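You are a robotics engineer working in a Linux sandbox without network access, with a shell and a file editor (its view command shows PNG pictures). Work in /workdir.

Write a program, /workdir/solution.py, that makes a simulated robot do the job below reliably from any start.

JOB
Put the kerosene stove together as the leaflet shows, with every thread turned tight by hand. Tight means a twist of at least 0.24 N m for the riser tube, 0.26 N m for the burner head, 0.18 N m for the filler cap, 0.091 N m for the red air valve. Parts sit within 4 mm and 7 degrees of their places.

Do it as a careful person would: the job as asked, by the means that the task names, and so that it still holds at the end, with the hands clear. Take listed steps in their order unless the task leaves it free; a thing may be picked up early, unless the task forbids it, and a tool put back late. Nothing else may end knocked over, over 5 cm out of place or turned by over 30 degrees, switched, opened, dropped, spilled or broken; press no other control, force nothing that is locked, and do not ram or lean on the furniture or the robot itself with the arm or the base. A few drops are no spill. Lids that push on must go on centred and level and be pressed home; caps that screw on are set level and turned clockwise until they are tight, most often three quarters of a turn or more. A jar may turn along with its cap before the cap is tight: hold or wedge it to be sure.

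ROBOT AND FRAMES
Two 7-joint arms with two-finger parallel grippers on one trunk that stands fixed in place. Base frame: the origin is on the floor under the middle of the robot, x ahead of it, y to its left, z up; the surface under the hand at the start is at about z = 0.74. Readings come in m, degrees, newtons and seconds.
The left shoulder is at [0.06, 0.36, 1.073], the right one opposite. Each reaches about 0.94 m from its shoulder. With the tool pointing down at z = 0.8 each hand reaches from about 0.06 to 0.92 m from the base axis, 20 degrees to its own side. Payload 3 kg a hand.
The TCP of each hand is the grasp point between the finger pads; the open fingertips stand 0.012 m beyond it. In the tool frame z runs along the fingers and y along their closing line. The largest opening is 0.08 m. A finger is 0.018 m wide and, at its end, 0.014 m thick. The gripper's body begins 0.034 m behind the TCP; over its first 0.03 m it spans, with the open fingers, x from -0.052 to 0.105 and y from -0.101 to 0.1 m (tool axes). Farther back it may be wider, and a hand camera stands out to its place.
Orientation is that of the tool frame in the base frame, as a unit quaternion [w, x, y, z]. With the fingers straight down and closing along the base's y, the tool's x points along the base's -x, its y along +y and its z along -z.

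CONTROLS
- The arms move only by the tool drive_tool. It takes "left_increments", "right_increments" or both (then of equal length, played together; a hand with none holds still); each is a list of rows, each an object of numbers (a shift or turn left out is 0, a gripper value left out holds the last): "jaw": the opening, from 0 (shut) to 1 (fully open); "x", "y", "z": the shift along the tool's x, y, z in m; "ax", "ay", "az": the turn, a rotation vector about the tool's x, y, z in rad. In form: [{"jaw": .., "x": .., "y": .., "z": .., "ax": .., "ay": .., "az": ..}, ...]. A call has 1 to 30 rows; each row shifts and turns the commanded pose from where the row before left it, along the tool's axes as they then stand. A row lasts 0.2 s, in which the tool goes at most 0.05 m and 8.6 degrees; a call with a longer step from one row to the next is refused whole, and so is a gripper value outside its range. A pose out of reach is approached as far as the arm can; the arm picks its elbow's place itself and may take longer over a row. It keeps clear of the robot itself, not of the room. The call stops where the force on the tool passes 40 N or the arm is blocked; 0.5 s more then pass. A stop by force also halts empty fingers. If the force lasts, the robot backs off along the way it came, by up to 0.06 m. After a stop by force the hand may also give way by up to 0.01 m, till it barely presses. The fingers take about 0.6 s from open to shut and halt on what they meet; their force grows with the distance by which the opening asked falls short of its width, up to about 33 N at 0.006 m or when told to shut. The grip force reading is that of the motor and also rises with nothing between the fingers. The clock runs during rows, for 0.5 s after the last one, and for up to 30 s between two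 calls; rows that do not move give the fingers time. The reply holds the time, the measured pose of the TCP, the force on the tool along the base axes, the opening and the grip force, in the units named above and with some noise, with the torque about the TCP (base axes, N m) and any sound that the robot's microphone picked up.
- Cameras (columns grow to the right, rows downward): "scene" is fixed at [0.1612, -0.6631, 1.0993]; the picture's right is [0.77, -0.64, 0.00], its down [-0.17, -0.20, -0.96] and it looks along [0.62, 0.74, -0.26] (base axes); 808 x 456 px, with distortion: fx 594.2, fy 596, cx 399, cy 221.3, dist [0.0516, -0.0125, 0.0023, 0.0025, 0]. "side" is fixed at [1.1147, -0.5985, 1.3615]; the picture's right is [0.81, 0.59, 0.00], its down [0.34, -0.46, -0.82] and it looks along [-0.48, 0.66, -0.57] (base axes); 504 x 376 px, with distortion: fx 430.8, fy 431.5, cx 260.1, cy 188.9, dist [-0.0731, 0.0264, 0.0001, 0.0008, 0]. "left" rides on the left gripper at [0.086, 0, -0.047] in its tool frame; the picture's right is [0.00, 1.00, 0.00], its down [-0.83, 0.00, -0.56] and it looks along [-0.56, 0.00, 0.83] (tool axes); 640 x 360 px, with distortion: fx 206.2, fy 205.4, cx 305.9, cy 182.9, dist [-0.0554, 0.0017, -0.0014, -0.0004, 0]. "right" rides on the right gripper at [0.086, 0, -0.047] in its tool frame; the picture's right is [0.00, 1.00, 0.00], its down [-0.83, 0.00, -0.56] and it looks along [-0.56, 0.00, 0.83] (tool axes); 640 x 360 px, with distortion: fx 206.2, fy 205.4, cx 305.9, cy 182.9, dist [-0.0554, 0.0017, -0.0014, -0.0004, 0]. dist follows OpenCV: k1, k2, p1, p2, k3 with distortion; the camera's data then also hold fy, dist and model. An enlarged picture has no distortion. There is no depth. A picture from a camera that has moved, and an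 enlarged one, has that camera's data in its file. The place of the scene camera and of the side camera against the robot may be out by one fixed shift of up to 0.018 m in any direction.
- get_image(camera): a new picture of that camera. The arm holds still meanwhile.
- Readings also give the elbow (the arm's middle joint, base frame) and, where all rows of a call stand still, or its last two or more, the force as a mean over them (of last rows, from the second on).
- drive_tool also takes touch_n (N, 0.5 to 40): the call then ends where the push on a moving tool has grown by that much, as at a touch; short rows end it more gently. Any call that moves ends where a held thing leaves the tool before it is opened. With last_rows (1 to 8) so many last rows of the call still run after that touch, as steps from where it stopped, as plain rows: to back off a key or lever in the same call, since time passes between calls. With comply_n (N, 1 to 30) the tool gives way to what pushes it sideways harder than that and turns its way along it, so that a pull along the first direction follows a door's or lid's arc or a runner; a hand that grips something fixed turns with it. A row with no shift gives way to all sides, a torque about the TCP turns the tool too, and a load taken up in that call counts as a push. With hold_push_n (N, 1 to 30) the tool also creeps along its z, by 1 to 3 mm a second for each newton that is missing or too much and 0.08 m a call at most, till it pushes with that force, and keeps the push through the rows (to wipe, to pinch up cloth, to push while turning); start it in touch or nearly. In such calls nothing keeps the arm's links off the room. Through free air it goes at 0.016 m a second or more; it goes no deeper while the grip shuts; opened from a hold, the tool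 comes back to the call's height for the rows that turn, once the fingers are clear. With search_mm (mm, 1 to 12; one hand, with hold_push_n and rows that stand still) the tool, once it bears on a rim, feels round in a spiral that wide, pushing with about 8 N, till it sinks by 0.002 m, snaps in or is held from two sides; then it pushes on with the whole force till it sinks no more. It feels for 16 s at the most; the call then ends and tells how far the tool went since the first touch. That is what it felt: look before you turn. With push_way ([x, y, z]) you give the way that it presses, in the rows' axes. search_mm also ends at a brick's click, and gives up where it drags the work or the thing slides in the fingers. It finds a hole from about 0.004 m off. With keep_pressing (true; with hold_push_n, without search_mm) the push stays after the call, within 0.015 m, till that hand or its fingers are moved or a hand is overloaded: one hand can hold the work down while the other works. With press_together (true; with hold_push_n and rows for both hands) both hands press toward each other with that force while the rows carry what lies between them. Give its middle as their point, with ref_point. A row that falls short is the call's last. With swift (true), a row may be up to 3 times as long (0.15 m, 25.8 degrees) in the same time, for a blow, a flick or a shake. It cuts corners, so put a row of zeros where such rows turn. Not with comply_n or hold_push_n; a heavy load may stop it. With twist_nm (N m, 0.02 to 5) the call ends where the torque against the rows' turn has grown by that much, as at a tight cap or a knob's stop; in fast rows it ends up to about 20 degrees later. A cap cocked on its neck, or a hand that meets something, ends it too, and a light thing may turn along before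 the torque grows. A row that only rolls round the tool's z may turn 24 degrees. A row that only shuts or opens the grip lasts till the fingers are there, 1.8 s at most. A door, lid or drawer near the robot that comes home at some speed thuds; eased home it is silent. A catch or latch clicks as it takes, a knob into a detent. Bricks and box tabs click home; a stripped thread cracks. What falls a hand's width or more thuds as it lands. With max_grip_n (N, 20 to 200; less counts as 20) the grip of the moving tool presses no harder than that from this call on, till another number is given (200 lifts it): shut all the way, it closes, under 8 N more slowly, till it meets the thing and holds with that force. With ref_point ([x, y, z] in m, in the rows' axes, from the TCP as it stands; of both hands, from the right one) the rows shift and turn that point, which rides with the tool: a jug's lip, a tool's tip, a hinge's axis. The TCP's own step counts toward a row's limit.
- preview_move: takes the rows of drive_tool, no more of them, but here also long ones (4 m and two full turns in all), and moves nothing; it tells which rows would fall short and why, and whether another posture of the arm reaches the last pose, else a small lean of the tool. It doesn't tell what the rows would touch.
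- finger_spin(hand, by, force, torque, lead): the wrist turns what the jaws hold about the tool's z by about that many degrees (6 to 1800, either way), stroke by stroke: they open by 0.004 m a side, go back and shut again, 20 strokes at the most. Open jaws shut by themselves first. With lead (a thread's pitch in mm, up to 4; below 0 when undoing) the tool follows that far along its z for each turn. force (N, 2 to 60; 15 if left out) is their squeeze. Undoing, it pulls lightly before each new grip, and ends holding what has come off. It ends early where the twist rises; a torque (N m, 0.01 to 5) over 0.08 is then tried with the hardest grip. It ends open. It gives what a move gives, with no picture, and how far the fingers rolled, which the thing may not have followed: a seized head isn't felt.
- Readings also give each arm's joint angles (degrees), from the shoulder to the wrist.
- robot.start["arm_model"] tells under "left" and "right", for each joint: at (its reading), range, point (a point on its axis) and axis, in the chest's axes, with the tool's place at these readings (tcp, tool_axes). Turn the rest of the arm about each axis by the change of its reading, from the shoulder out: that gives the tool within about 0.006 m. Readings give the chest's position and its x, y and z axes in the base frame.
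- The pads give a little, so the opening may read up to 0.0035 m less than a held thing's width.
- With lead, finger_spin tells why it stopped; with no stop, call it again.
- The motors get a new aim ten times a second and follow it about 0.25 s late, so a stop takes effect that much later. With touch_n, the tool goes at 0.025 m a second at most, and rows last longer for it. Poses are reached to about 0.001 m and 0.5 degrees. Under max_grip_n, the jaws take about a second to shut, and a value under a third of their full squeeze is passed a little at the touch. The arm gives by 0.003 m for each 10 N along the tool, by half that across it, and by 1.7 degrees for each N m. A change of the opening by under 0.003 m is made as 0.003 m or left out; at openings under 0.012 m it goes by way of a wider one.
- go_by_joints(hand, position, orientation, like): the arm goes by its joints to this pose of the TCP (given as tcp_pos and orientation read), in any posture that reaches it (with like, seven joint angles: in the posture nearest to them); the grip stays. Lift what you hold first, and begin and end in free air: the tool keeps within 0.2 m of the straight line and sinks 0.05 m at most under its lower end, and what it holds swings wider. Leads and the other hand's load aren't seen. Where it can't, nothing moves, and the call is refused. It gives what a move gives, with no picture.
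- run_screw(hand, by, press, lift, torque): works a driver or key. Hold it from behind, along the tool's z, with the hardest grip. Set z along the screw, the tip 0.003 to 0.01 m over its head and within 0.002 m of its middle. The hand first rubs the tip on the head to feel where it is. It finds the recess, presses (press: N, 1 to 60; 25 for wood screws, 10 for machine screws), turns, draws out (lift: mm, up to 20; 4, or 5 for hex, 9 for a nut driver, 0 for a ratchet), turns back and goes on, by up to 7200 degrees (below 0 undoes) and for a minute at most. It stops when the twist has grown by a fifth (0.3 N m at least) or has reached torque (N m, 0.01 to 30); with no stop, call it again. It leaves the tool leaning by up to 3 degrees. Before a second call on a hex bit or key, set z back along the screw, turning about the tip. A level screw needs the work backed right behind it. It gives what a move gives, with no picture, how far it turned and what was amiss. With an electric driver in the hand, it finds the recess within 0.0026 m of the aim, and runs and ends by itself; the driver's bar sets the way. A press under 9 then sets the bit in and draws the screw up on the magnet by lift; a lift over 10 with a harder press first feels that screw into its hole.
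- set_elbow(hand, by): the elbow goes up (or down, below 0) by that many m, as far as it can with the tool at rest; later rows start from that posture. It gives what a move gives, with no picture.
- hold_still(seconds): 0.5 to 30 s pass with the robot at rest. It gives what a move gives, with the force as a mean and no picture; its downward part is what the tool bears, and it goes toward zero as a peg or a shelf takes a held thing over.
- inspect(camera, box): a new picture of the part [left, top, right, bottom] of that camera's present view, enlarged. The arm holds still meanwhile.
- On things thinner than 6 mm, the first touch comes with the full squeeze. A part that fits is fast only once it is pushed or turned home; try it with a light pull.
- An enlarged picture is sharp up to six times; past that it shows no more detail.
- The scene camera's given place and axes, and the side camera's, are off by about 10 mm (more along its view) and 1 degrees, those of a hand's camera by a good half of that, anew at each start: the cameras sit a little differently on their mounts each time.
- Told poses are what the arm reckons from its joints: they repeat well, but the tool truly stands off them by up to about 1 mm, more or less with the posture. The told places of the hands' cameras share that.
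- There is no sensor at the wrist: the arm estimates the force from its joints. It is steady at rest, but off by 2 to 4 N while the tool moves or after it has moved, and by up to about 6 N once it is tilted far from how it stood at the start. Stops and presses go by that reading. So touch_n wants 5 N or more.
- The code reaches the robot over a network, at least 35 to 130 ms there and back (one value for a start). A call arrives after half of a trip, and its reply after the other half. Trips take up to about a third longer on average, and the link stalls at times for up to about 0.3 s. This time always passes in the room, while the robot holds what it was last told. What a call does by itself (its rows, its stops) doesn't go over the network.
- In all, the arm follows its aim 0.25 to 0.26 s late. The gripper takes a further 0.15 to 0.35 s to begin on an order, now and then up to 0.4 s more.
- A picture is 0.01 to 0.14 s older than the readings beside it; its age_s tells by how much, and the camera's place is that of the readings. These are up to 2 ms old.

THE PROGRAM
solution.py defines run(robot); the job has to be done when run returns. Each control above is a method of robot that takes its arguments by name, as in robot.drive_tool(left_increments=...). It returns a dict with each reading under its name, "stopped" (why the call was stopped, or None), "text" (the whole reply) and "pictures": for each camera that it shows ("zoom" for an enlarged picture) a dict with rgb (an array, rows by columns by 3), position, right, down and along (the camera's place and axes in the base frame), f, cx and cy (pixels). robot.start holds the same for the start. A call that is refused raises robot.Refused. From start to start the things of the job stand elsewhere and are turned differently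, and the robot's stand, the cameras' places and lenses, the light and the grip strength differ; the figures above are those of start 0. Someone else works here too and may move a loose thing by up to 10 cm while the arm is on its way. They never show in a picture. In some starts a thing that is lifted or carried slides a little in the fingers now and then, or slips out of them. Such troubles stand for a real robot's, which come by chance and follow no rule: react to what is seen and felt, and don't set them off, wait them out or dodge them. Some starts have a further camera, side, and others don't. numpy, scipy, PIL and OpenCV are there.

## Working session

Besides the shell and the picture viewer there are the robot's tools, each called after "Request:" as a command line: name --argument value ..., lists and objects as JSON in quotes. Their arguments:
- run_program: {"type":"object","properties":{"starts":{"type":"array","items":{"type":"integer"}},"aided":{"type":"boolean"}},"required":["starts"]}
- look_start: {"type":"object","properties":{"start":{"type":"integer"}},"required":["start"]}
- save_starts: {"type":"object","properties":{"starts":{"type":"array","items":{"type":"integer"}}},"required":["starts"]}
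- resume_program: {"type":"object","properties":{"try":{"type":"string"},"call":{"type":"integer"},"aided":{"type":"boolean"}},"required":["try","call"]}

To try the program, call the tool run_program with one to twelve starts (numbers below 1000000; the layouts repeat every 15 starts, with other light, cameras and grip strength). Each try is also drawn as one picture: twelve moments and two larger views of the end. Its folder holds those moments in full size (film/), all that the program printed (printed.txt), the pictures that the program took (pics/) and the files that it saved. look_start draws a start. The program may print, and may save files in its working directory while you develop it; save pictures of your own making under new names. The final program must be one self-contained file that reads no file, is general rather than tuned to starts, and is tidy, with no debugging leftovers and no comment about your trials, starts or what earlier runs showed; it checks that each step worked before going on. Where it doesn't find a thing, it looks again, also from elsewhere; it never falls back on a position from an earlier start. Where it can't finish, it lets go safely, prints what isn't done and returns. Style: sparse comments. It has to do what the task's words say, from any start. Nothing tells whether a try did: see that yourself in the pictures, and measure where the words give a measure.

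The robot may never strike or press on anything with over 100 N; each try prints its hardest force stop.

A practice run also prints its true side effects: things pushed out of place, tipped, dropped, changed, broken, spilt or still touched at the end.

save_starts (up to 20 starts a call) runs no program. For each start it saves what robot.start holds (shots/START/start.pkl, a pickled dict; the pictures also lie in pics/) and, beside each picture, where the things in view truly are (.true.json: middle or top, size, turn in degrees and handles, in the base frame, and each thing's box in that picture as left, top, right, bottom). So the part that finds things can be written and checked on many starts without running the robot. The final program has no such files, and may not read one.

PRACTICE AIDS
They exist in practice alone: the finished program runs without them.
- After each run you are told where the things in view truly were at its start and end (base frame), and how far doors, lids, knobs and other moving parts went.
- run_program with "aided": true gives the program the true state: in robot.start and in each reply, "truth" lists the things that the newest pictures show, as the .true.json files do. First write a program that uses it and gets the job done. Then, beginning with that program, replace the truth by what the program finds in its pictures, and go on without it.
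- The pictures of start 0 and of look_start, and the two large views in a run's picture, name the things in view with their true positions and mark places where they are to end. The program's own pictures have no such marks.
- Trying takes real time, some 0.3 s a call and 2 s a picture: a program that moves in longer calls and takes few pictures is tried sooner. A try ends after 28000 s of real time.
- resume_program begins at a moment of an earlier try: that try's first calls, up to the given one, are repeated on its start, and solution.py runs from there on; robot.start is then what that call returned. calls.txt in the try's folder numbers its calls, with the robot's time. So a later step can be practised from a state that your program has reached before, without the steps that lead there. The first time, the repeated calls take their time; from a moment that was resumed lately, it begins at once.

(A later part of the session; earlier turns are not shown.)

```bash
cd /workdir; ls; wc -l src/*; cat src/k_job.py
```

```text
bak
dev
pics
runs
shots
solution.py
src
start0
tools
view
   284 src/a_geom.py
    97 src/b_models.py
   267 src/c_vision.py
    98 src/e_kin.py
   130 src/f_arm.py
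   212 src/g_world.py
   229 src/h_plan.py
   273 src/i_cell.py
   212 src/j_order.py
   257 src/k_job.py
  2059 total


# ---------------------------------------------------------------- the job

class Job(Workshop):
    def __init__(self, robot):
        super().__init__(robot)
        self.finished = set()

    def fetch(self, step):
        """Takes the part so that it can go straight to its seat."""
        part, world = step.part, self.world
        for _ in range(6):
            self.survey([part, world.tank])
            relief, seat = Relief(world.cloud(part)), self.seat(step)
            transfer = self.pick(part, relief, self.seat_site(step, relief))
            if transfer:
                self.take(part, transfer)
                on_seat = norm(part.T[:3, 3] - seat[:3, 3]) < step.depth + 5 * MM
                self.move(shifted(self.arm.T, (seat[:3, 2] if on_seat else EZ) * 0.04), 0.01)
                return transfer
            if self.pick(part, relief):
                self.relay(part)
            else:
                self.make_way(part)
        raise Mishap(f'the {part.name} cannot be brought to its seat')

    def find_tank(self, step, dragged=False):
        """Measures the tank from close by. `dragged`: it may have turned along with the step's part."""
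        world, part, tank = self.world, step.part, self.world.tank
        points = apply(self.seat(step), [EZ * step.depth, EZ * 0])
        views = [self.picture(points, max(norm(part.model.corners[:, :2]).max(), 0.016) + 4 * MM), self.glance()]
        if norm(self.seat(step)[:3, 3] - points[1]) > 5 * MM:
            raise Mishap('the tank has moved')
        stove, others = world.stove(part), world.solids(*set(world.group(tank)) - {part})
        reach, slack = [4 * MM, 4 * MM, 0], [4 * MM, 4 * MM, 1 * MM, 0.004, 0.004, 0.05]
        T, edges = locate(views, stove, [tank.T], reach, slack, others)
        if dragged:
            swung = [turned(T, -EZ * a, points[1]) for a in np.arange(3, 46, 3) * DEG]
            other, other_edges = locate(views[1:], stove, swung, reach, slack, others)
            dbg('dragged?', round(other_edges, 2), round(refine(views[1:], stove, T, slack, others)[1], 2), rotvec(other[:3, :3] @ T[:3, :3].T)[2] / DEG)  #D
            if other_edges > refine(views[1:], stove, T, slack, others)[1] + 0.02:
                T, edges = refine(views, stove, other, slack, others)
        dbg('tank', round(edges, 2), (T - tank.T)[:3, 3] / MM, rotvec(T[:3, :3] @ tank.T[:3, :3].T) / DEG, T[:3, 3] / MM, view=(views[0], [(stove, T)], others))  #D
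        if edges < 0.22:
            world.forget(tank)
            raise Mishap('the tank has moved')
        tank.T = T

    def aim(self, step):
        """The tool's pose with the held part on its seat."""
        part = step.part
        self.measure_grip()
        self.find_tank(step)
        seat = self.seat(step) @ lift(step.travel)
        R = rot(swing(part.T[:3, 2], seat[:3, 2])) @ part.T[:3, :3]
        if part is self.world.ring:
            R = R @ rot(EZ * wrap(heading(R.T @ seat[:3, 0]), 2 * np.pi / 3))
        return pose(seat[:3, 3], R) @ inv(self.grip)

    def insert(self, step, goal):
        """Puts the held part on its seat, or on the start of its thread. False if it doesn't go there."""
        arm, axis, foot = self.arm, (goal @ self.grip)[:3, 2], self.grip[:3, 3]
        way, half = (-axis @ goal[:3, :3]).tolist(), (step.depth - step.travel) / 2
        short = lambda: apply(arm.T - goal, foot) @ axis
        above = shifted(goal, axis * (2 * half + 3 * MM))
        self.move(above, 0.01, about=foot)
        arm.settle(above, 0.25 * MM, foot)
        dbg('above', apply(arm.T - above, foot) / MM, arm.read('ft_force'))  #D
        arm.move(shifted(goal, -axis * 6 * MM), 2 * MM, touch_n=7)
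        arm.drive(pause(3))
        dbg('inserted', round(short() / MM, 1), apply(arm.T - goal, foot) / MM, arm.read('ft_force'))  #D
        if short() > half:
            arm.drive(pause(2), hold_push_n=10, search_mm=3, push_way=way)
            dbg('searched', round(short() / MM, 1), apply(arm.T - goal, foot) / MM, arm.read('ft_force'), arm.readings['text'].split('clock')[0])  #D
        if 2 * MM < short() < half and not step.travel and step.part is not self.world.strainer:
            arm.drive(pause(6), hold_push_n=20, push_way=way)
            arm.drive(pause(2), hold_push_n=3, push_way=way)
            dbg('pressed', round(short() / MM, 1), arm.read('ft_force'))  #D
        self.check(None)
        return short() < half

    def inspect_fit(self, step):
        """Measures the part on its seat. Returns its pose in the seat's frame, or None if it is not to be seen there."""
        part, seat = step.part, self.seat(step)
        part.base, part.local = self.world.tank, step.seat @ lift(step.travel / 2)
        view, others = self.portrait(part, 8 * MM), self.world.solids(part)
        guesses = [part.T @ spin(a) for a in (TURNS[:12] if part is self.world.valve else [0])]
        fit = lambda aside: locate([view], part.model, guesses, [aside, aside, 9 * MM],
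                                   [0.5 * MM, 0.5 * MM, 5 * MM, 0.02, 0.02, 0.1], others, seat[:3, :3])
        T, edges = fit(0)
        if edges < 0.33:
            T, edges = max((T, edges + 0.03), fit(3 * MM), key=lambda f: f[1])
        local, colours = inv(seat) @ T, colour_fit(view, part.model, T, others)[1]
        dbg('fitted', part.name, round(edges, 2), round(colours, 2), local[:3, 3] / MM, round(angle_between(seat[:3, 2], T[:3, 2]) / DEG, 1), view=(view, [(part.model, T)], others))  #D
        part.local = step.seat @ lift(local[2, 3]) @ spin(heading(local[:3, 0]))
        return local if edges > 0.28 and colours > 0.2 else None

    def review(self, step):
        """Looks from a fresh side whether the part is on its seat."""
        part, world = step.part, self.world
        self.survey([world.tank])
        self.look_at(apply(self.seat(step), part.model.corners), part)
        self.find_tank(step)
        if self.inspect_fit(step) is None:
            world.forget(part)

    def place(self, step):
        part = step.part
        transfer = self.fetch(step)
        self.reach(transfer.goal @ lift(step.depth + 0.03) @ inv(self.grip), transfer.place)
        for _ in range(3):
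            goal = self.aim(step)
            axis = (goal @ self.grip)[:3, 2]
            if self.insert(step, goal):
                break
            self.move(shifted(goal, axis * (step.depth + 0.03)), 0.01)
        else:
            raise Mishap(f'the {part.name} does not go onto its seat')
        self.let_go(transfer.grasp.width, axis)
        if self.inspect_fit(step) is None:
            raise Mishap(f'the {part.name} is not to be seen on its seat')

    def plan_strokes(self, step):
        """The arm, grasp, posture and first pose for turning a part, and the angle of a stroke."""
        part, valve = step.part, step.part is self.world.valve
        site = Site([part.T @ spin(a) for a in TURNS], Relief(self.world.cloud(part)))
        some = [g for g in grasps(part.model, part.grips) if g.kind == (0, 0, 0)][:10]
        for count in (12,) if valve else (12, 9, 6, 4, 2):
            options = []
            for arm in self.arms.values():
                for grasp, cost, q in zip(some, *site.rate(arm, some)):
                    jumps = np.where(np.abs(q - np.roll(q, 1, 0)).max(1) > 40 * DEG, np.inf, 0)
                    worst = np.max([cost] + [np.roll(cost, k + 1) + np.roll(jumps, k) for k in range(count)], 0)
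                    k = worst[::12].argmin() * 12 if valve else worst.argmin()
                    options.append(Transfer(worst[k] + grasp.cost + 0.3 * (arm is not self.arm), arm, grasp, site.poses[k], pick=q[k]))
            if cheapest(options):
                return cheapest(options), count * 15 * DEG
        raise Mishap(f'there is no room to turn the {part.name}')

    def twist(self, axis, angle, rate, **options):
        """Turns the hand clockwise about a point. Returns how far it went, and whether the twist stopped it."""
        arm, start = self.arm, self.arm.T
        about, count = apply(inv(start), axis), int(angle / rate) + 1
        step = turned(start, -EZ * angle / count, axis)
        stopped = arm.drive(rows_to(start, step, 0.01, np.pi, about) * count, **options)
        went = wrap(heading(start[:3, 0]) - heading(arm.T[:3, 0]) - angle / 2) + angle / 2
        dbg('twist', round(went / DEG), round((arm.T - start)[2, 3] / MM, 1), arm.read('ft_force'), arm.read('wrist_torque')[2], round(arm.opening / MM, 1), stopped and stopped[:70])  #D
        if stopped and 'torque' not in stopped:
            raise Mishap(f'the arm was stopped: {stopped}')
        return went, bool(stopped)

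    def turn_home(self, step, axis, stroke):
        """One stroke with the part in the grip. True once the part stands against the full twist time after time."""
        arm, stalls, stopped = self.arm, 0, False
        while stalls < 3 and stroke > (0 if stopped else 10 * DEG):
            if stopped:
                arm.jaw(arm.opening + 4 * MM)
                arm.jaw(0)
                went, stopped = self.twist(axis, 12 * DEG, 1.5 * DEG, twist_nm=step.twist)
                stalls = stalls + 1 if stopped and went < 5 * DEG else 0
            else:
                went, stopped = self.twist(axis, stroke, 6 * DEG, twist_nm=step.twist, hold_push_n=6)
            stroke -= max(went, DEG)
        if stalls == 3 and step.part is not self.world.valve:
            self.twist(axis, 10 * DEG, 1.5 * DEG, hold_push_n=6)  # as hard as the pads hold
        return stalls == 3

    def tighten(self, step):
        part, valve = step.part, step.part is self.world.valve
        plan, stroke = self.plan_strokes(step)
        arm, grasp = plan.arm, plan.grasp
        dbg('tighten', part.name, arm.side, round(plan.cost, 2), round(stroke / DEG), grasp.G[:3, 3] / MM)  #D
        self.use(arm)
        self.reach(shifted(plan.source @ grasp.G, EZ * 0.045), plan.pick)
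        wide, yaw = ajar(0.028 if valve else grasp.width), heading(plan.source[:3, 0])
        stalled, at_seat = False, 0.0
        arm.jaw(wide)
        try:
            for k in range(int(8 * 2 * np.pi / stroke)):
                self.find_tank(step, dragged=stalled or at_seat > 0)
                local = self.inspect_fit(step)
                if local is None:
                    raise Mishap(f'the {part.name} is not to be seen on its thread')
                at_seat += stroke * (local[2, 3] < 1.2 * MM)
                slipping = at_seat > 800 * DEG and not valve  # the pads slip before the twist stops the hand
                if (stalled or slipping) and local[2, 3] < 1.5 * MM:
                    return
                T = self.seat(step) @ local
                start = pose(T[:3, 3]) @ spin(yaw + valve * wrap(heading(T[:3, 0]) - yaw, np.pi))
                if k:
                    arm.settle(start @ grasp.G, 0.5 * MM)
                    arm.jaw(0)
                else:
                    self.close_on(part, grasp, start @ grasp.G)
                stalled = self.turn_home(step, T[:3, 3], stroke)
                arm.jaw(wide)
                back = (heading(start[:3, 0]) - heading((arm.T @ inv(grasp.G))[:3, 0]) + 0.2) % (2 * np.pi) - 0.2
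                arm.move(turned(arm.T, EZ * back / 2, start[:3, 3]), turn=20 * DEG)
                arm.move(start @ grasp.G, turn=20 * DEG)
        finally:
            arm.jaw(wide)
            arm.move(shifted(arm.T, EZ * 0.05), 0.015)
        raise Mishap(f'the {part.name} does not come tight')

    def persist(self, task, *arguments, tries=6):
        """Does the task, and begins it anew after a mishap. False if it never works."""
        for _ in range(tries):
            try:
                if self.held:
                    self.put_away()
                task(*arguments)
                return True
            except Mishap as mishap:
                print(f'Mishap: {mishap}.')
                dbg('MISHAP', mishap)  #D
        return False

    def carry_out(self, step):
        part = step.part
        if part.fitted or part.T is None and part in self.unseen:
            self.review(step)
        if not part.fitted:
            self.place(step)
        if (inv(step.seat) @ part.local)[2, 3] > step.travel + 2.8 * MM:
            part.attach(None)
            raise Mishap(f'the {part.name} stands proud of its seat')
        if step.twist:
            self.tighten(step)
        part.local = spun_like(step.seat, part.local)
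        self.finished.add(part)

    def return_block(self):
        block = self.world.block
        self.survey([block])
        astray = inv(self.block_home) @ block.T
        if norm(astray[:2, 3]) > 0.03 or abs(heading(astray[:3, 0])) > 15 * DEG:
            self.shift(block, home=self.block_home)

    def work(self):
        for arm in self.arms.values():
            arm.calibrate()
        self.persist(self.survey, self.world.things, 4, tries=2)
        self.persist(self.prepare)
        for step in self.steps.values():
            if not self.persist(self.carry_out, step):
                break
        if self.block_home is not None and not self.persist(self.return_block, tries=3):
            print('The block is not back in its place.')
        self.persist(self.park, tries=3)


def run(robot):
    job = Job(robot)
    job.work()
    undone = [part.name for part in job.steps if part not in job.finished]
    print('Not done: ' + ', '.join(undone) + '.' if undone else 'The stove is put together.')
```

```bash
cd /workdir; cat src/j_order.py
```

```text
# ---------------------------------------------------------------- making room

# seat: the part's pose on the tank; depth: how far it goes on or in; travel: how much of that a thread takes;
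# twist: the torque that the thread has to stand: more than counts as tight, less than turns the tank along
Step = collections.namedtuple('Step', 'part seat depth travel twist', defaults=[0.0, 0.0])


def leaflet_steps(w):
    return [
        Step(w.strainer, NECK @ lift(-14 * MM), 14 * MM),
        Step(w.filler_cap, NECK @ lift(-11.2 * MM), 20 * MM, 4.6 * MM, 0.26),
        Step(w.valve, NECK @ lift(12.8 * MM), 8 * MM, 2.8 * MM, 0.2),
        Step(w.plunger, PUMP @ lift(-32 * MM), 32 * MM),
        Step(w.riser, BOSS, 11 * MM, 4.9 * MM, 0.28),
        Step(w.cup, BOSS @ lift(26.2 * MM), 15 * MM),
        Step(w.burner, BOSS @ lift(29.1 * MM), 12 * MM, 3.8 * MM, 0.3),
        Step(w.inner_cap, BOSS @ lift(79.1 * MM), 10 * MM),
        Step(w.outer_cap, BOSS @ lift(73.1 * MM), 21 * MM),
        Step(w.guard, BOSS @ lift(62.1 * MM), 38 * MM),
        *(Step(leg, socket @ lift(-28 * MM), 28 * MM) for leg, socket in zip(w.legs, SOCKETS)),
        Step(w.ring, lift(201.5 * MM), 9 * MM),
    ]


def levelled(T):
    return pose([*T[:2, 3], TABLE]) @ spin(heading(T[:3, 0]))


class Workshop(Cell):
    """Brings parts within reach, and moves aside what is in the hand's way."""

    def __init__(self, robot):
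        super().__init__(robot)
        self.steps = {step.part: step for step in leaflet_steps(self.world)}
        self.block_home = None

    def seat(self, step):
        if self.world.tank.T is None:
            raise Mishap('the tank has moved')
        return self.world.tank.T @ step.seat

    def seat_site(self, step, relief):
        seat = self.seat(step) @ lift(step.travel)
        return Site([seat @ spin(a) for a in TURNS[::8 if step.part is self.world.ring else 1]], relief, seat[:3, 2])

    def foreseen(self, part, *skip):
        """The relief as it will be when the part's turn comes."""
        earlier = list(itertools.takewhile(lambda t: t is not part, self.steps))
        stove = [apply(self.seat(self.steps[t]), t.model.cloud) for t in earlier]
        return Relief(np.concatenate([self.world.cloud(part, *earlier, *skip), *stove]))

    def pick(self, part, relief, goal=None):
        return cheapest(transfers(self.arms.values(), part, Site(spun(part, part.T), relief), goal))

    def spots(self, thing, room, count=12):
        """Free places on the table, the handiest first."""
        world, radius = self.world, thing.model.radius
        cloud = np.r_[world.cloud(thing), room[room[:, 2] < TABLE + 2 * radius + 0.03], self.block_way()]
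        points = grid([0.2, 0.6, 0], 0.015) + [0.72, 0, TABLE]
        gap, tall_gap = (cKDTree(c[:, :2]).query(points[:, :2])[0] for c in (cloud, cloud[cloud[:, 2] > TABLE + 0.05]))
        inset = world.inset(points) - radius
        far = np.sort([np.maximum(norm(points[:, :2] - a.chain.shoulder[:2]) - 0.73, 0) for a in self.arms.values()], 0)
        cost = (3 * np.maximum(0.05 + radius - gap, 0) + 1.5 * np.maximum(0.14 - tall_gap, 0) + 3 * np.maximum(0.05 - inset, 0)
                + 3 * far[0] + 0.25 * np.minimum(far[1], 0.15) + 0.15 * norm(points - thing.middle))
        cost[(gap < radius + 0.012) | (inset < 0.015)] = np.inf
        for _ in range(count):
            if np.isfinite(cost.min()):
                yield points[cost.argmin()]
                cost[norm(points - points[cost.argmin()]) < 0.06] = np.inf

    def relay(self, part, room=np.zeros((0, 3))):
        """Puts the part elsewhere on the table, as well placed for its step as can be."""
        arms, now, later = self.arms.values(), Relief(self.world.cloud(part)), self.foreseen(part)
        source, seat = Site(spun(part, part.T), now), self.seat_site(self.steps[part], later)
        options = []
        for spot, rest in itertools.product(self.spots(part, room), part.rests):
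            tipping = part.model.tipping if rest[2, 2] > 0.99 else 45 * DEG
            if rest[2, 2] < min(part.T[2, 2], 0) - 0.3 or tipping < 5 * DEG:
                continue
            onward = np.array([t.cost for t in transfers(arms, part, Site(resting(part, rest, spot), later), seat)])
            alike = len(onward) if rest[2, 2] > 0.99 and not part.model.folds else 2
            onward = np.minimum(onward.reshape(-1, alike).min(1).repeat(alike), 12 - 2 * rest[2, 2])
            tilts = [t for t in np.array([0, 10, -10, 20, -20]) * DEG
                     if not t or abs(t) < tipping / 2 and abs(rest[2, 2] - part.T[2, 2]) > 0.2]
            goal = Site([T for t in tilts for T in resting(part, rest, spot, t)], now,
                        costs=np.concatenate([onward + 3 * abs(t) for t in tilts]))
            options.append(cheapest(transfers(arms, part, source, goal)))
            if sum(bool(o) and o.cost < 9 for o in options) >= 3:
                break
        transfer = cheapest(options)
        if not transfer:
            raise Mishap(f'there is no place to put the {part.name}')
        self.take(part, transfer)
        self.move(shifted(self.arm.T, EZ * 0.03), 0.01)
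        self.set_down(transfer.goal, transfer.place)

    def put_away(self):
        """Lays what the hand holds on the table."""
        part, grasp = self.held, self.grasp._replace(G=inv(self.grip))
        relief, spots = Relief(self.world.cloud(part)), list(self.spots(part, np.zeros((0, 3)), 6))
        for tilt in np.array([0, 10, -10, 20, -20, 35, -35]) * DEG:
            rests = [r for r in part.rests if r[2, 2] < 0.99 or part.model.tipping > max(2 * abs(tilt), 5 * DEG)]
            poses = [T for spot in spots for rest in rests for T in resting(part, rest, spot, tilt)]
            if poses:
                costs, q = Site(poses, relief, costs=np.array([1 - T[2, 2] for T in poses])).rate(self.arm, [grasp])
                if np.isfinite(costs.min()):
                    return self.set_down(poses[costs.argmin()], q[0, costs.argmin()])
        raise Mishap(f'there is no place to put the {part.name}')

    def make_way(self, part, room=np.zeros((0, 3)), depth=0):
        """Moves aside whatever keeps the hands from the part, and keeps it out of `room` too."""
        world = self.world
        if self.pick(part, Relief(world.cloud(part))):
            return
        small = sorted((t for t in world.known(part) if t in self.steps and not t.base), key=lambda t: -norm(t.middle - part.middle))
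        big = [world.block] + [world.tank] * (not world.riser.fitted)
        blockers = [t for t in big + small if t not in (part, part.base) and norm(t.middle - part.middle) < 0.45]
        pick = lambda ignored: self.pick(part, Relief(world.cloud(part, *world.group(*ignored))))
        transfer = depth < 2 and pick(blockers)
        if not transfer:
            raise Mishap(f'the {part.name} cannot be reached')
        for thing in list(blockers):
            harder = pick([t for t in blockers if t is not thing])
            if harder:
                transfer = harder
                blockers.remove(thing)
        dbg('make way', part.name, [t.name for t in blockers])  #D
        room = np.r_[room, room_for(transfer)]
        for thing in reversed(blockers):
            if thing in big:
                self.shift(thing, room, part)
            else:
                self.make_way(thing, room, depth + 1)
                self.relay(thing, room)

    def unfit(self, poses):
        """How far each of the tank's poses is from one in which it stands firm with its threads and sockets in reach."""
        points = np.array([T[:3, 3] for T in (BOSS, NECK, PUMP @ lift(0.03), *SOCKETS)])
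        points = points @ poses[:, :3, :3].transpose(0, 2, 1) + poses[:, None, :3, 3]
        far = np.min([norm(points[..., :2] - a.chain.shoulder[:2]) for a in self.arms.values()], 0)
        beyond = far - [0.775, 0.775, 0.81, 0.85, 0.85, 0.85]
        return np.maximum(beyond.max(1), (0.012 - self.world.inset(points[:, 3:])).max(1))

    def block_way(self):
        """Points on the table that the block passes on its way home."""
        if self.block_home is None or self.world.block.T is None:
            return np.zeros((0, 3))
        foot = BLOCK.cloud[BLOCK.cloud[:, 2] < MM]
        return underside(np.concatenate([apply(T, foot) for T in between(self.world.block.T, self.block_home, 8)]))

    def shift(self, thing, room=np.zeros((0, 3)), spare=None, home=None):
        """Drags the tank or the block out of `room`, or home. Parts in its way are moved first, except the one to spare."""
        world, group, start = self.world, self.world.group(thing), levelled(thing.T)
        around, reach, turns = (start, 0.3, (0, -15, 15, -35, 35)) if home is None else (home, 0.016, (0, -8, 8))
        goals = np.concatenate([shifted([around @ spin(a * DEG)] * len(shifts), shifts)
                                for shifts in [grid([0.7 * reach, reach, 0], min(reach, 0.015))] for a in turns])
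        costs = norm((goals - around)[:, :3, 3]) + 0.06 * norm((goals - around)[:, :3, 0])
        if thing is world.tank:
            costs += 0.6 * np.abs(goals[:, 1, 3]) + np.where(self.unfit(goals) < -0.01, 0, np.inf)
            room = np.r_[room, self.block_way()]
        else:
            costs += 4 * np.maximum(0.02 - np.min([world.inset(goals @ [x, 0, 0, 1]) for x in (-0.1, 0.1)], 0), 0)
        shape = Relief(np.concatenate([apply(start @ inv(thing.T) @ t.T, t.model.cloud) for t in group]))

        def hits(poses, points, berth):
            points = np.maximum(points, [-np.inf, -np.inf, TABLE + BERTHS[berth] + MM])
            return shape.gaps(start @ inv(poses), points, [berth])[0] < 0 if len(points) else np.zeros(len(poses), bool)

        loose = [t for t in world.known(spare) if t in self.steps and not t.base]
        fixed, feet = underside(world.cloud(*group, *loose)), [underside(apply(t.T, t.model.cloud)) for t in loose]
        usable = np.flatnonzero(np.isfinite(costs))
        usable = usable[~hits(goals[usable], np.r_[room, fixed], 4 if home is None else 2)]
        options = []
        for k in usable[costs[usable].argsort()][:900:1 + len(usable) // 900]:
            way = between(start, goals[k], int(norm(apply(goals[k] - start, thing.model.corners)).max() / 0.01) + 1)
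            if not hits(way[1:], fixed, 2).any():
                met = [t for t, foot in zip(loose, feet) if hits(way[1:], foot, 2).any() or hits(way[-1:], foot, 4).any()]
                options.append((costs[k] + 0.2 * len(met), k, way, met))
        for _, k, way, met in sorted(options, key=lambda o: o[:2])[:120:3]:
            relief = Relief(world.cloud(*group, *met))
            source = Site([thing.T], Relief(world.cloud(thing, *met)))
            transfer = cheapest(transfers(self.arms.values(), thing, source, Site(way[-1:], relief)))
            if transfer and relief.hand_gap(way @ transfer.grasp.G, transfer.grasp.width + 2 * MM).min() > -MM:
                break
        else:
            raise Mishap(f'the {thing.name} cannot be moved aside')
        dbg('shift', thing.name, start[:2, 3] / MM, way[-1][:2, 3] / MM, round(heading((inv(start) @ way[-1])[:3, 0]) / DEG), [t.name for t in met])  #D
        swept = underside(np.concatenate([apply(T, thing.model.cloud) for T in way]))
        for part in met:
            self.make_way(part, np.r_[room, swept], 1)
            self.relay(part, np.r_[room, swept])
        if thing is world.block and self.block_home is None:
            self.block_home = start
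        self.drag(thing, transfer)

    def prepare(self):
        """While the tank is still bare: stands it within reach, and fetches the parts that the stove would shut in."""
        world = self.world
        for _ in range(10):
            self.survey(world.things[1:])
            loose = [t for t in self.steps if not t.fitted]
            shut_in = next((t for t in loose if not self.pick(t, self.foreseen(t, world.block, *loose))), None)
            if self.unfit(world.tank.T[None])[0] > 0 or not world.tank.T[2, 2] > np.cos(2.5 * DEG):
                self.shift(world.tank)
            elif shut_in and self.pick(shut_in, Relief(world.cloud(shut_in))):
                self.relay(shut_in)
            elif shut_in:
                self.make_way(shut_in)
            else:
                return
```

```bash
cd /workdir; cat src/i_cell.py
```

```text
# ---------------------------------------------------------------- looking, taking and carrying

LOOKOUTS = [  # hand, place of the tool, yaw and pitch in degrees
    ('left', (0.70, 0.40, 1.09), 0, -10), ('left', (0.68, 0.13, 1.09), 0, -10),
    ('right', (0.68, -0.13, 1.09), 0, -10), ('right', (0.70, -0.40, 1.09), 0, -10),
    ('right', (0.80, -0.28, 1.06), 90, -10), ('right', (0.74, -0.06, 1.07), 180, -20), ('right', (0.58, -0.25, 1.0), 0, -10),
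    ('right', (0.72, -0.55, 1.04), 0, 0), ('right', (0.72, -0.05, 1.06), 60, 0),
    ('left', (0.80, 0.28, 1.06), -90, -10), ('left', (0.74, 0.06, 1.07), 180, -20), ('left', (0.58, 0.25, 1.0), 0, -10),
    ('left', (0.72, 0.58, 1.04), 0, 0), ('left', (0.72, 0.05, 1.06), -60, 0),
]


class Cell:
    """Both arms and the table. One arm works at a time, the other one waits beside the robot."""

    def __init__(self, robot):
        self.world = World()
        readings = dict(robot.start)
        self.arms = {side: Arm(robot, readings, side) for side in ('left', 'right')}
        self.out = set(self.arms.values())
        self.arm = self.arms['left']
        self.unseen = set()  # things that were looked for from everywhere in vain
        self.held = None  # the thing in the working hand
        self.grasp, self.grip, self.width = None, EYE, 0.0  # the planned grasp, the thing's pose in the tool, the opening

    def use(self, arm):
        for other in self.out - {arm}:
            self.arm = other
            self.park()
        self.arm = arm
        self.out.add(arm)

    def park(self):
        goal = pose([0.36, 0.55 * np.sign(self.arm.chain.shoulder[1]), 1.08], aimed(0))
        self.travel(self.arm.chain.solve([goal])[0][0])
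        self.out.discard(self.arm)

    def travel(self, q):
        arm = self.arm
        load = apply(self.grip, self.held.model.cloud) if self.held else np.zeros((1, 3))
        for stop in route(arm, q, Relief(self.world.cloud(self.held)), load):
            start = arm.q
            count = int(np.ceil(np.abs((stop - start) * [1, 1, 1, 1, 1, 1, 0.25]).max() / (40 * DEG) - 0.005))
            postures = np.linspace(start, stop, count + 1)[1:]
            for posture, T in zip(postures, arm.chain.forward(postures)[0]):
                self.check(arm.go(T, posture))

    def reach(self, goal, near):
        """Travels to the pose or, at the end of the arm's reach, nearly there; in a posture like `near`."""
        inward = unit((self.arm.chain.shoulder - goal[:3, 3]) * [1, 1, 0])
        q, ok = self.arm.chain.follow(np.array([shifted(goal, inward * d * MM) for d in (0, 4, 8, 15)]), np.tile(near, (4, 1)))
        if not ok.any():
            raise Mishap('a pose is out of reach')
        self.travel(q[ok.argmax()])

    def check(self, stopped):
        if self.held and self.arm.opening < self.width - 4 * MM:
            lost, self.held = self.held, None
            self.world.forget(lost)
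            raise Mishap(f'the {lost.name} slipped out of the fingers')
        if stopped:
            raise Mishap(f'the arm was stopped: {stopped}')

    def move(self, goal, length=0.03, **options):
        self.check(self.arm.move(goal, length, **options))

    def picture(self, points=None, margin=0.0):
        self.arm.rest()
        view = self.arm.picture(points, margin)
        self.check(None)
        if self.held:
            self.held.T = view.tool @ self.grip
        return view

    def portrait(self, thing, margin=6 * MM):
        return self.picture(apply(thing.T, thing.model.corners), margin)

    def glance(self):
        """Takes a whole picture, forgets what is no longer where it was and names what is new."""
        world, view = self.world, self.picture()
        if world.leaflet.T is None or len(world.leaflet_views) < 4:
            world.find_leaflet(view)
        table = 1 - grown(view.likeness('table') < 0.3, 1)
        for thing in world.known(self.held, world.leaflet, *world.legs):
            if not thing.base and norm(thing.middle - view.eye) < 0.42:
                points = sample(view, thing.model, thing.T, 100)[0]
                seen = view.inside(view.project(points)) & ~hidden(points, view.eye, world.solids(thing) + view.blinds)
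                bare = 0.75 if thing.model.radius < 0.05 else 0.25
                if seen.sum() > max(0.5 * len(seen), 10) and lookup(view, table, points[seen]).mean() > bare:
                    dbg('gone', thing.name, view=(view, [(thing.model, thing.T)], []))  #D
                    world.forget(thing)
        tried = []
        while world.missing() and len(tried) < 25:
            blob = next((b for b in world.blobs(view) if all(norm(b.mean(0) - p) > 6 * MM for p in tried)), None)
            if blob is None:
                break
            tried.append(blob.mean(0))
            thing = world.learn(self.picture(blob, 0.015 + 0.15 * norm(np.ptp(blob, axis=0))), blob)
            dbg('blob', blob.mean(0)[:2] / MM, len(blob), thing and (thing.name, round(thing.certainty, 2), thing.middle / MM, round(np.arccos(thing.T[2, 2]) / DEG)))  #D
        return view

    def survey(self, wanted, at_least=0):
        """Looks at the table from one place after another until all is found. Only the wanted things have to be."""
        lookouts = LOOKOUTS if at_least else sorted(LOOKOUTS, key=lambda lookout: lookout[0] != self.arm.side)
        for k, (side, place, yaw, pitch) in enumerate(lookouts):
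            if k >= at_least and all(t.T is not None for t in wanted) and self.unseen.issuperset(self.world.missing()):
                return
            arm = self.arms[side]
            q, ok = arm.chain.solve([pose(place, aimed(yaw * DEG, pitch * DEG))])
            if ok[0] and (arm is self.arm or not self.held):
                self.use(arm)
                self.travel(q[0])
                if not self.held and arm.opening < 0.07:
                    arm.jaw(FULL_OPENING)
                self.glance()
        self.unseen = set(self.world.missing())
        for thing in wanted:
            if thing.T is None:
                raise Mishap(f'the {thing.name} is not to be seen')

    def look_at(self, points, *skip):
        """Takes an empty hand to where its camera has a clear view of the points."""
        relief, others = Relief(self.world.cloud()), self.world.solids(*skip)
        tools = np.array([pose(points.mean(0) + EZ * height, aimed(a)) for height in (0.09, 0.14, 0.21) for a in TURNS])
        costs = [3 * hidden(points, apply(T, MOUNT[:3, 3]), others).mean() + 5 * T[2, 3] for T in tools]
        costs += np.where(relief.hand_gap(tools, FULL_OPENING, 3) > 0, 0, np.inf) + 0.5 * (tools[:, :3, 0] @ self.arm.T[:3, 0] > 0.7)
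        options = []
        for arm in self.arms.values():
            q, ok = arm.chain.solve(tools)
            total = np.where(ok & (relief.forearm_gap(arm.chain.forearm(q)) > 0), costs + arm.chain.strain(q), np.inf)
            options.append(Transfer(total.min() + 0.3 * (arm is not self.arm), arm, pick=q[total.argmin()]))
        best = cheapest(options)
        if not best:
            raise Mishap('there is no place to look from')
        self.use(best.arm)
        self.travel(best.pick)
        self.arm.jaw(FULL_OPENING)

    def measure(self, thing, view):
        """Fits a thing that stands by itself to a close picture. False if it is not there."""
        others, model = self.world.solids(thing), thing.model
        tilt = 0.02 if thing in (self.world.tank, *self.world.legs) else 0.004 if thing.upright else 0.015
        guesses = [turned(thing.T, EZ * a * DEG, thing.middle) for a in ((0, -3, 3) if model.folds or not thing.upright else (0,))]
        T, edges = locate([view], model, thing.rolled(guesses), [7 * MM, 7 * MM, 0], [6 * MM, 6 * MM, 1 * MM, tilt, tilt, 0.1], others)
        colours = colour_fit(view, model, T, others)[1]
        dbg('measure', thing.name, round(edges, 2), round(colours, 2), (apply(T, model.centre) - thing.middle) / MM, T[:3, 3] / MM, view=(view, [(model, T)], others))  #D
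        if edges < 0.22 or colours < 0.3:
            return False
        thing.T = T if model.folds and abs(T[2, 2]) > 0.5 else spun_like(T, thing.T)
        return True

    def look_again(self, thing):
        if not self.measure(thing, self.portrait(thing, 10 * MM)):
            self.world.forget(thing.base or thing)
            raise Mishap(f'the {thing.name} is not where it should be')

    def take(self, thing, transfer):
        """Looks at the thing from close by and grips it."""
        arm, grasp, world = transfer.arm, transfer.grasp, self.world
        dbg('take', thing.name, arm.side, round(transfer.cost, 2), 'pitch', round(grasp.pitch / DEG), grasp.G[:3, 3] / MM, 'lean', round(np.arccos(-(transfer.source @ grasp.G)[2, 2]) / DEG), round(np.arccos(-(transfer.goal @ grasp.G)[2, 2]) / DEG), 'goal', transfer.goal[:3, 3] / MM, round(np.arccos(transfer.goal[2, 2]) / DEG))  #D
        self.use(arm)
        thing.T = transfer.source
        goal = thing.T @ grasp.G
        self.reach(shifted(goal, backing(goal) * STAND_OFF), transfer.pick)
        arm.jaw(ajar(grasp.width))
        before = {t: t.middle for t in world.known()}
        self.glance()
        if any(t.T is None or norm(t.middle - p) > 0.012 for t, p in before.items()):
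            raise Mishap('something on the table has moved')
        self.look_again(thing)
        goal = thing.T @ grasp.G
        thing.failures[arm.side, grasp.kind] += 1
        self.close_on(thing, grasp, shifted(goal, EZ * max(-over_table(goal, arm.opening), 0)))
        thing.failures[arm.side, grasp.kind] -= 1
        thing.attach(None)
        self.held, self.grasp, self.width = thing, grasp, arm.opening
        self.grip = inv(arm.T) @ thing.T
        self.grip = shifted(self.grip, -EY * (self.grip @ grasp.G @ lift(PAD_MIDDLE))[1, 3])

    def close_on(self, thing, grasp, goal):
        arm, near = self.arm, shifted(goal, backing(goal) * 0.028)
        self.move(near, 0.02)
        arm.settle(near, 0.8 * MM)
        arm.move(goal, 4 * MM, touch_n=7)
        dbg('at grasp', (arm.T - goal)[:3, 3] / MM, arm.read('ft_force'))  #D
        if norm((arm.T - goal)[:3, 3]) > 3 * MM:
            arm.move(shifted(goal, backing(goal) * STAND_OFF))
            raise Mishap(f'the fingers met something beside the {thing.name}')
        arm.settle(goal, 0.6 * MM)
        if thing.model is VALVE and over_table(goal, arm.opening) < 4 * MM:
            self.feel_table()
        arm.jaw(0)
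        dbg('gripped', round(arm.opening / MM, 1), round(grasp.width / MM, 1), arm.read('grip_force'), arm.read('ft_force'))  #D
        if not -4 * MM < arm.opening - grasp.width < 2.5 * MM:
            self.let_go(grasp.width)
            raise Mishap(f'the grip on the {thing.name} failed')

    def feel_table(self):
        """Brings the fingertips down to just over the table."""
        arm = self.arm
        arm.move(shifted(arm.T, -EZ * (over_table(arm.T, arm.opening) + 4.5 * MM)), 0.5 * MM, touch_n=5)
        arm.drive(pause(2))
        dbg('table', round(over_table(arm.T, arm.opening) / MM + 1, 1), arm.read('ft_force'))  #D

    def let_go(self, width, way=None):
        arm = self.arm
        if self.held:
            self.held.T, self.held = arm.T @ self.grip, None
        arm.jaw(min(width + 4 * MM, FULL_OPENING))
        arm.jaw(ajar(width))
        arm.move(shifted(arm.T, (backing(arm.T) if way is None else way) * STAND_OFF), 0.015)

    def measure_grip(self):
        """Fits the held thing to a picture: it may have slid in the fingers."""
        thing, model = self.held, self.held.model
        thing.T = self.arm.T @ self.grip
        views = [self.portrait(thing, 8 * MM)]
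        if model is LEG:
            views.append(self.picture(apply(thing.T, [0 * EZ, 0.02 * EZ]), 0.015))
        others, tool = self.world.solids(thing), views[0].tool
        slack, pads = [2 * MM, 0.5 * MM, 2 * MM, 0.01, 0.03, 0.01], apply(tool, EZ * PAD_MIDDLE)
        T, edges = locate(views, model, thing.rolled([thing.T]), [2 * MM, 0, 2 * MM], slack, others, tool[:3, :3])
        swung = [turned(thing.T, tool[:3, 1] * a, pads) for a in np.arange(-8, 9) * min(4 * DEG, 2.5 * MM / model.radius)]
        far, far_edges = locate(views, model, thing.rolled(swung), [9 * MM, 0, 9 * MM], slack, others, tool[:3, :3])
        near_edges = edges  #D
        if far_edges > edges + 0.06:
            T, edges = far, far_edges
        T = spun_like(T, thing.T) if model is VALVE else T
        grip = inv(tool) @ T
        dbg('in hand', thing.name, round(near_edges, 2), round(far_edges, 2), (grip - self.grip)[:3, 3] / MM, rotvec(grip[:3, :3] @ self.grip[:3, :3].T) / DEG, view=(views[0], [(model, T)], others))  #D
        if edges < 0.2:
            raise Mishap(f'the {thing.name} is not to be made out in the hand')
        thing.T, self.grip = T, grip

    def set_down(self, goal, near):
        """Carries the held thing to a pose on the table and leaves it there."""
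        arm, thing = self.arm, self.held
        self.reach(shifted(goal @ inv(self.grip), EZ * 0.03), near)
        with contextlib.suppress(Mishap):
            self.measure_grip()
        self.check(None)
        goal = goal @ inv(self.grip)
        lowest = min(apply(goal @ self.grip, thing.model.cloud)[:, 2].min() - TABLE, over_table(goal, ajar(self.width)))
        self.move(shifted(goal, EZ * (5 * MM - lowest)), 0.01)
        arm.move(shifted(goal, EZ * (-1.5 * MM - lowest)), 1.5 * MM, touch_n=5)
        dbg('set down', round((arm.T - goal)[2, 3] / MM + lowest / MM, 1), arm.read('ft_force'))  #D
        self.let_go(self.grasp.width)
        rest = min(thing.rests, key=lambda T: abs(np.arccos(T[2, 2]) - np.arccos(thing.T[2, 2])))
        up = unit(thing.T[2, :3] * [1, 1, 0] if abs(rest[2, 2]) < 0.99 else EX) * norm(rest[2, :2]) + EZ * rest[2, 2]
        T = turned(thing.T, swing(thing.T[:3, :3] @ up, EZ), thing.T[:3, 3])
        thing.T = pose([*T[:2, 3], TABLE + rest[2, 3]], T[:3, :3])
        self.look_again(thing)

    def drag(self, thing, transfer):
        """Moves the tank or the block just over the table's top."""
        arm, clearance = transfer.arm, (3 if thing is self.world.tank else 1) * MM
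        self.take(thing, transfer)
        sunk = TABLE - apply(thing.T, thing.model.cloud)[:, 2].min()
        try:
            for up in [shifted(arm.T, EZ * (clearance + sunk))] * 3:
                self.move(up, 2 * MM, wait=2)
            dbg('lifted', sunk / MM, (arm.T - up)[2, 3] / MM, arm.read('ft_force'))  #D
            goal = transfer.goal @ inv(self.grip)
            self.move(shifted(goal, EZ * clearance), 5 * MM, turn=2 * DEG, touch_n=18)
            dbg('dragged', (arm.T - goal)[:3, 3] / MM, arm.read('ft_force'))  #D
        finally:
            if self.held:
                arm.move(shifted(arm.T, -EZ * (clearance + 3 * MM)), 1.5 * MM, touch_n=12)
                self.let_go(transfer.grasp.width)
        thing.T = levelled(thing.T)
        self.look_again(thing)
```

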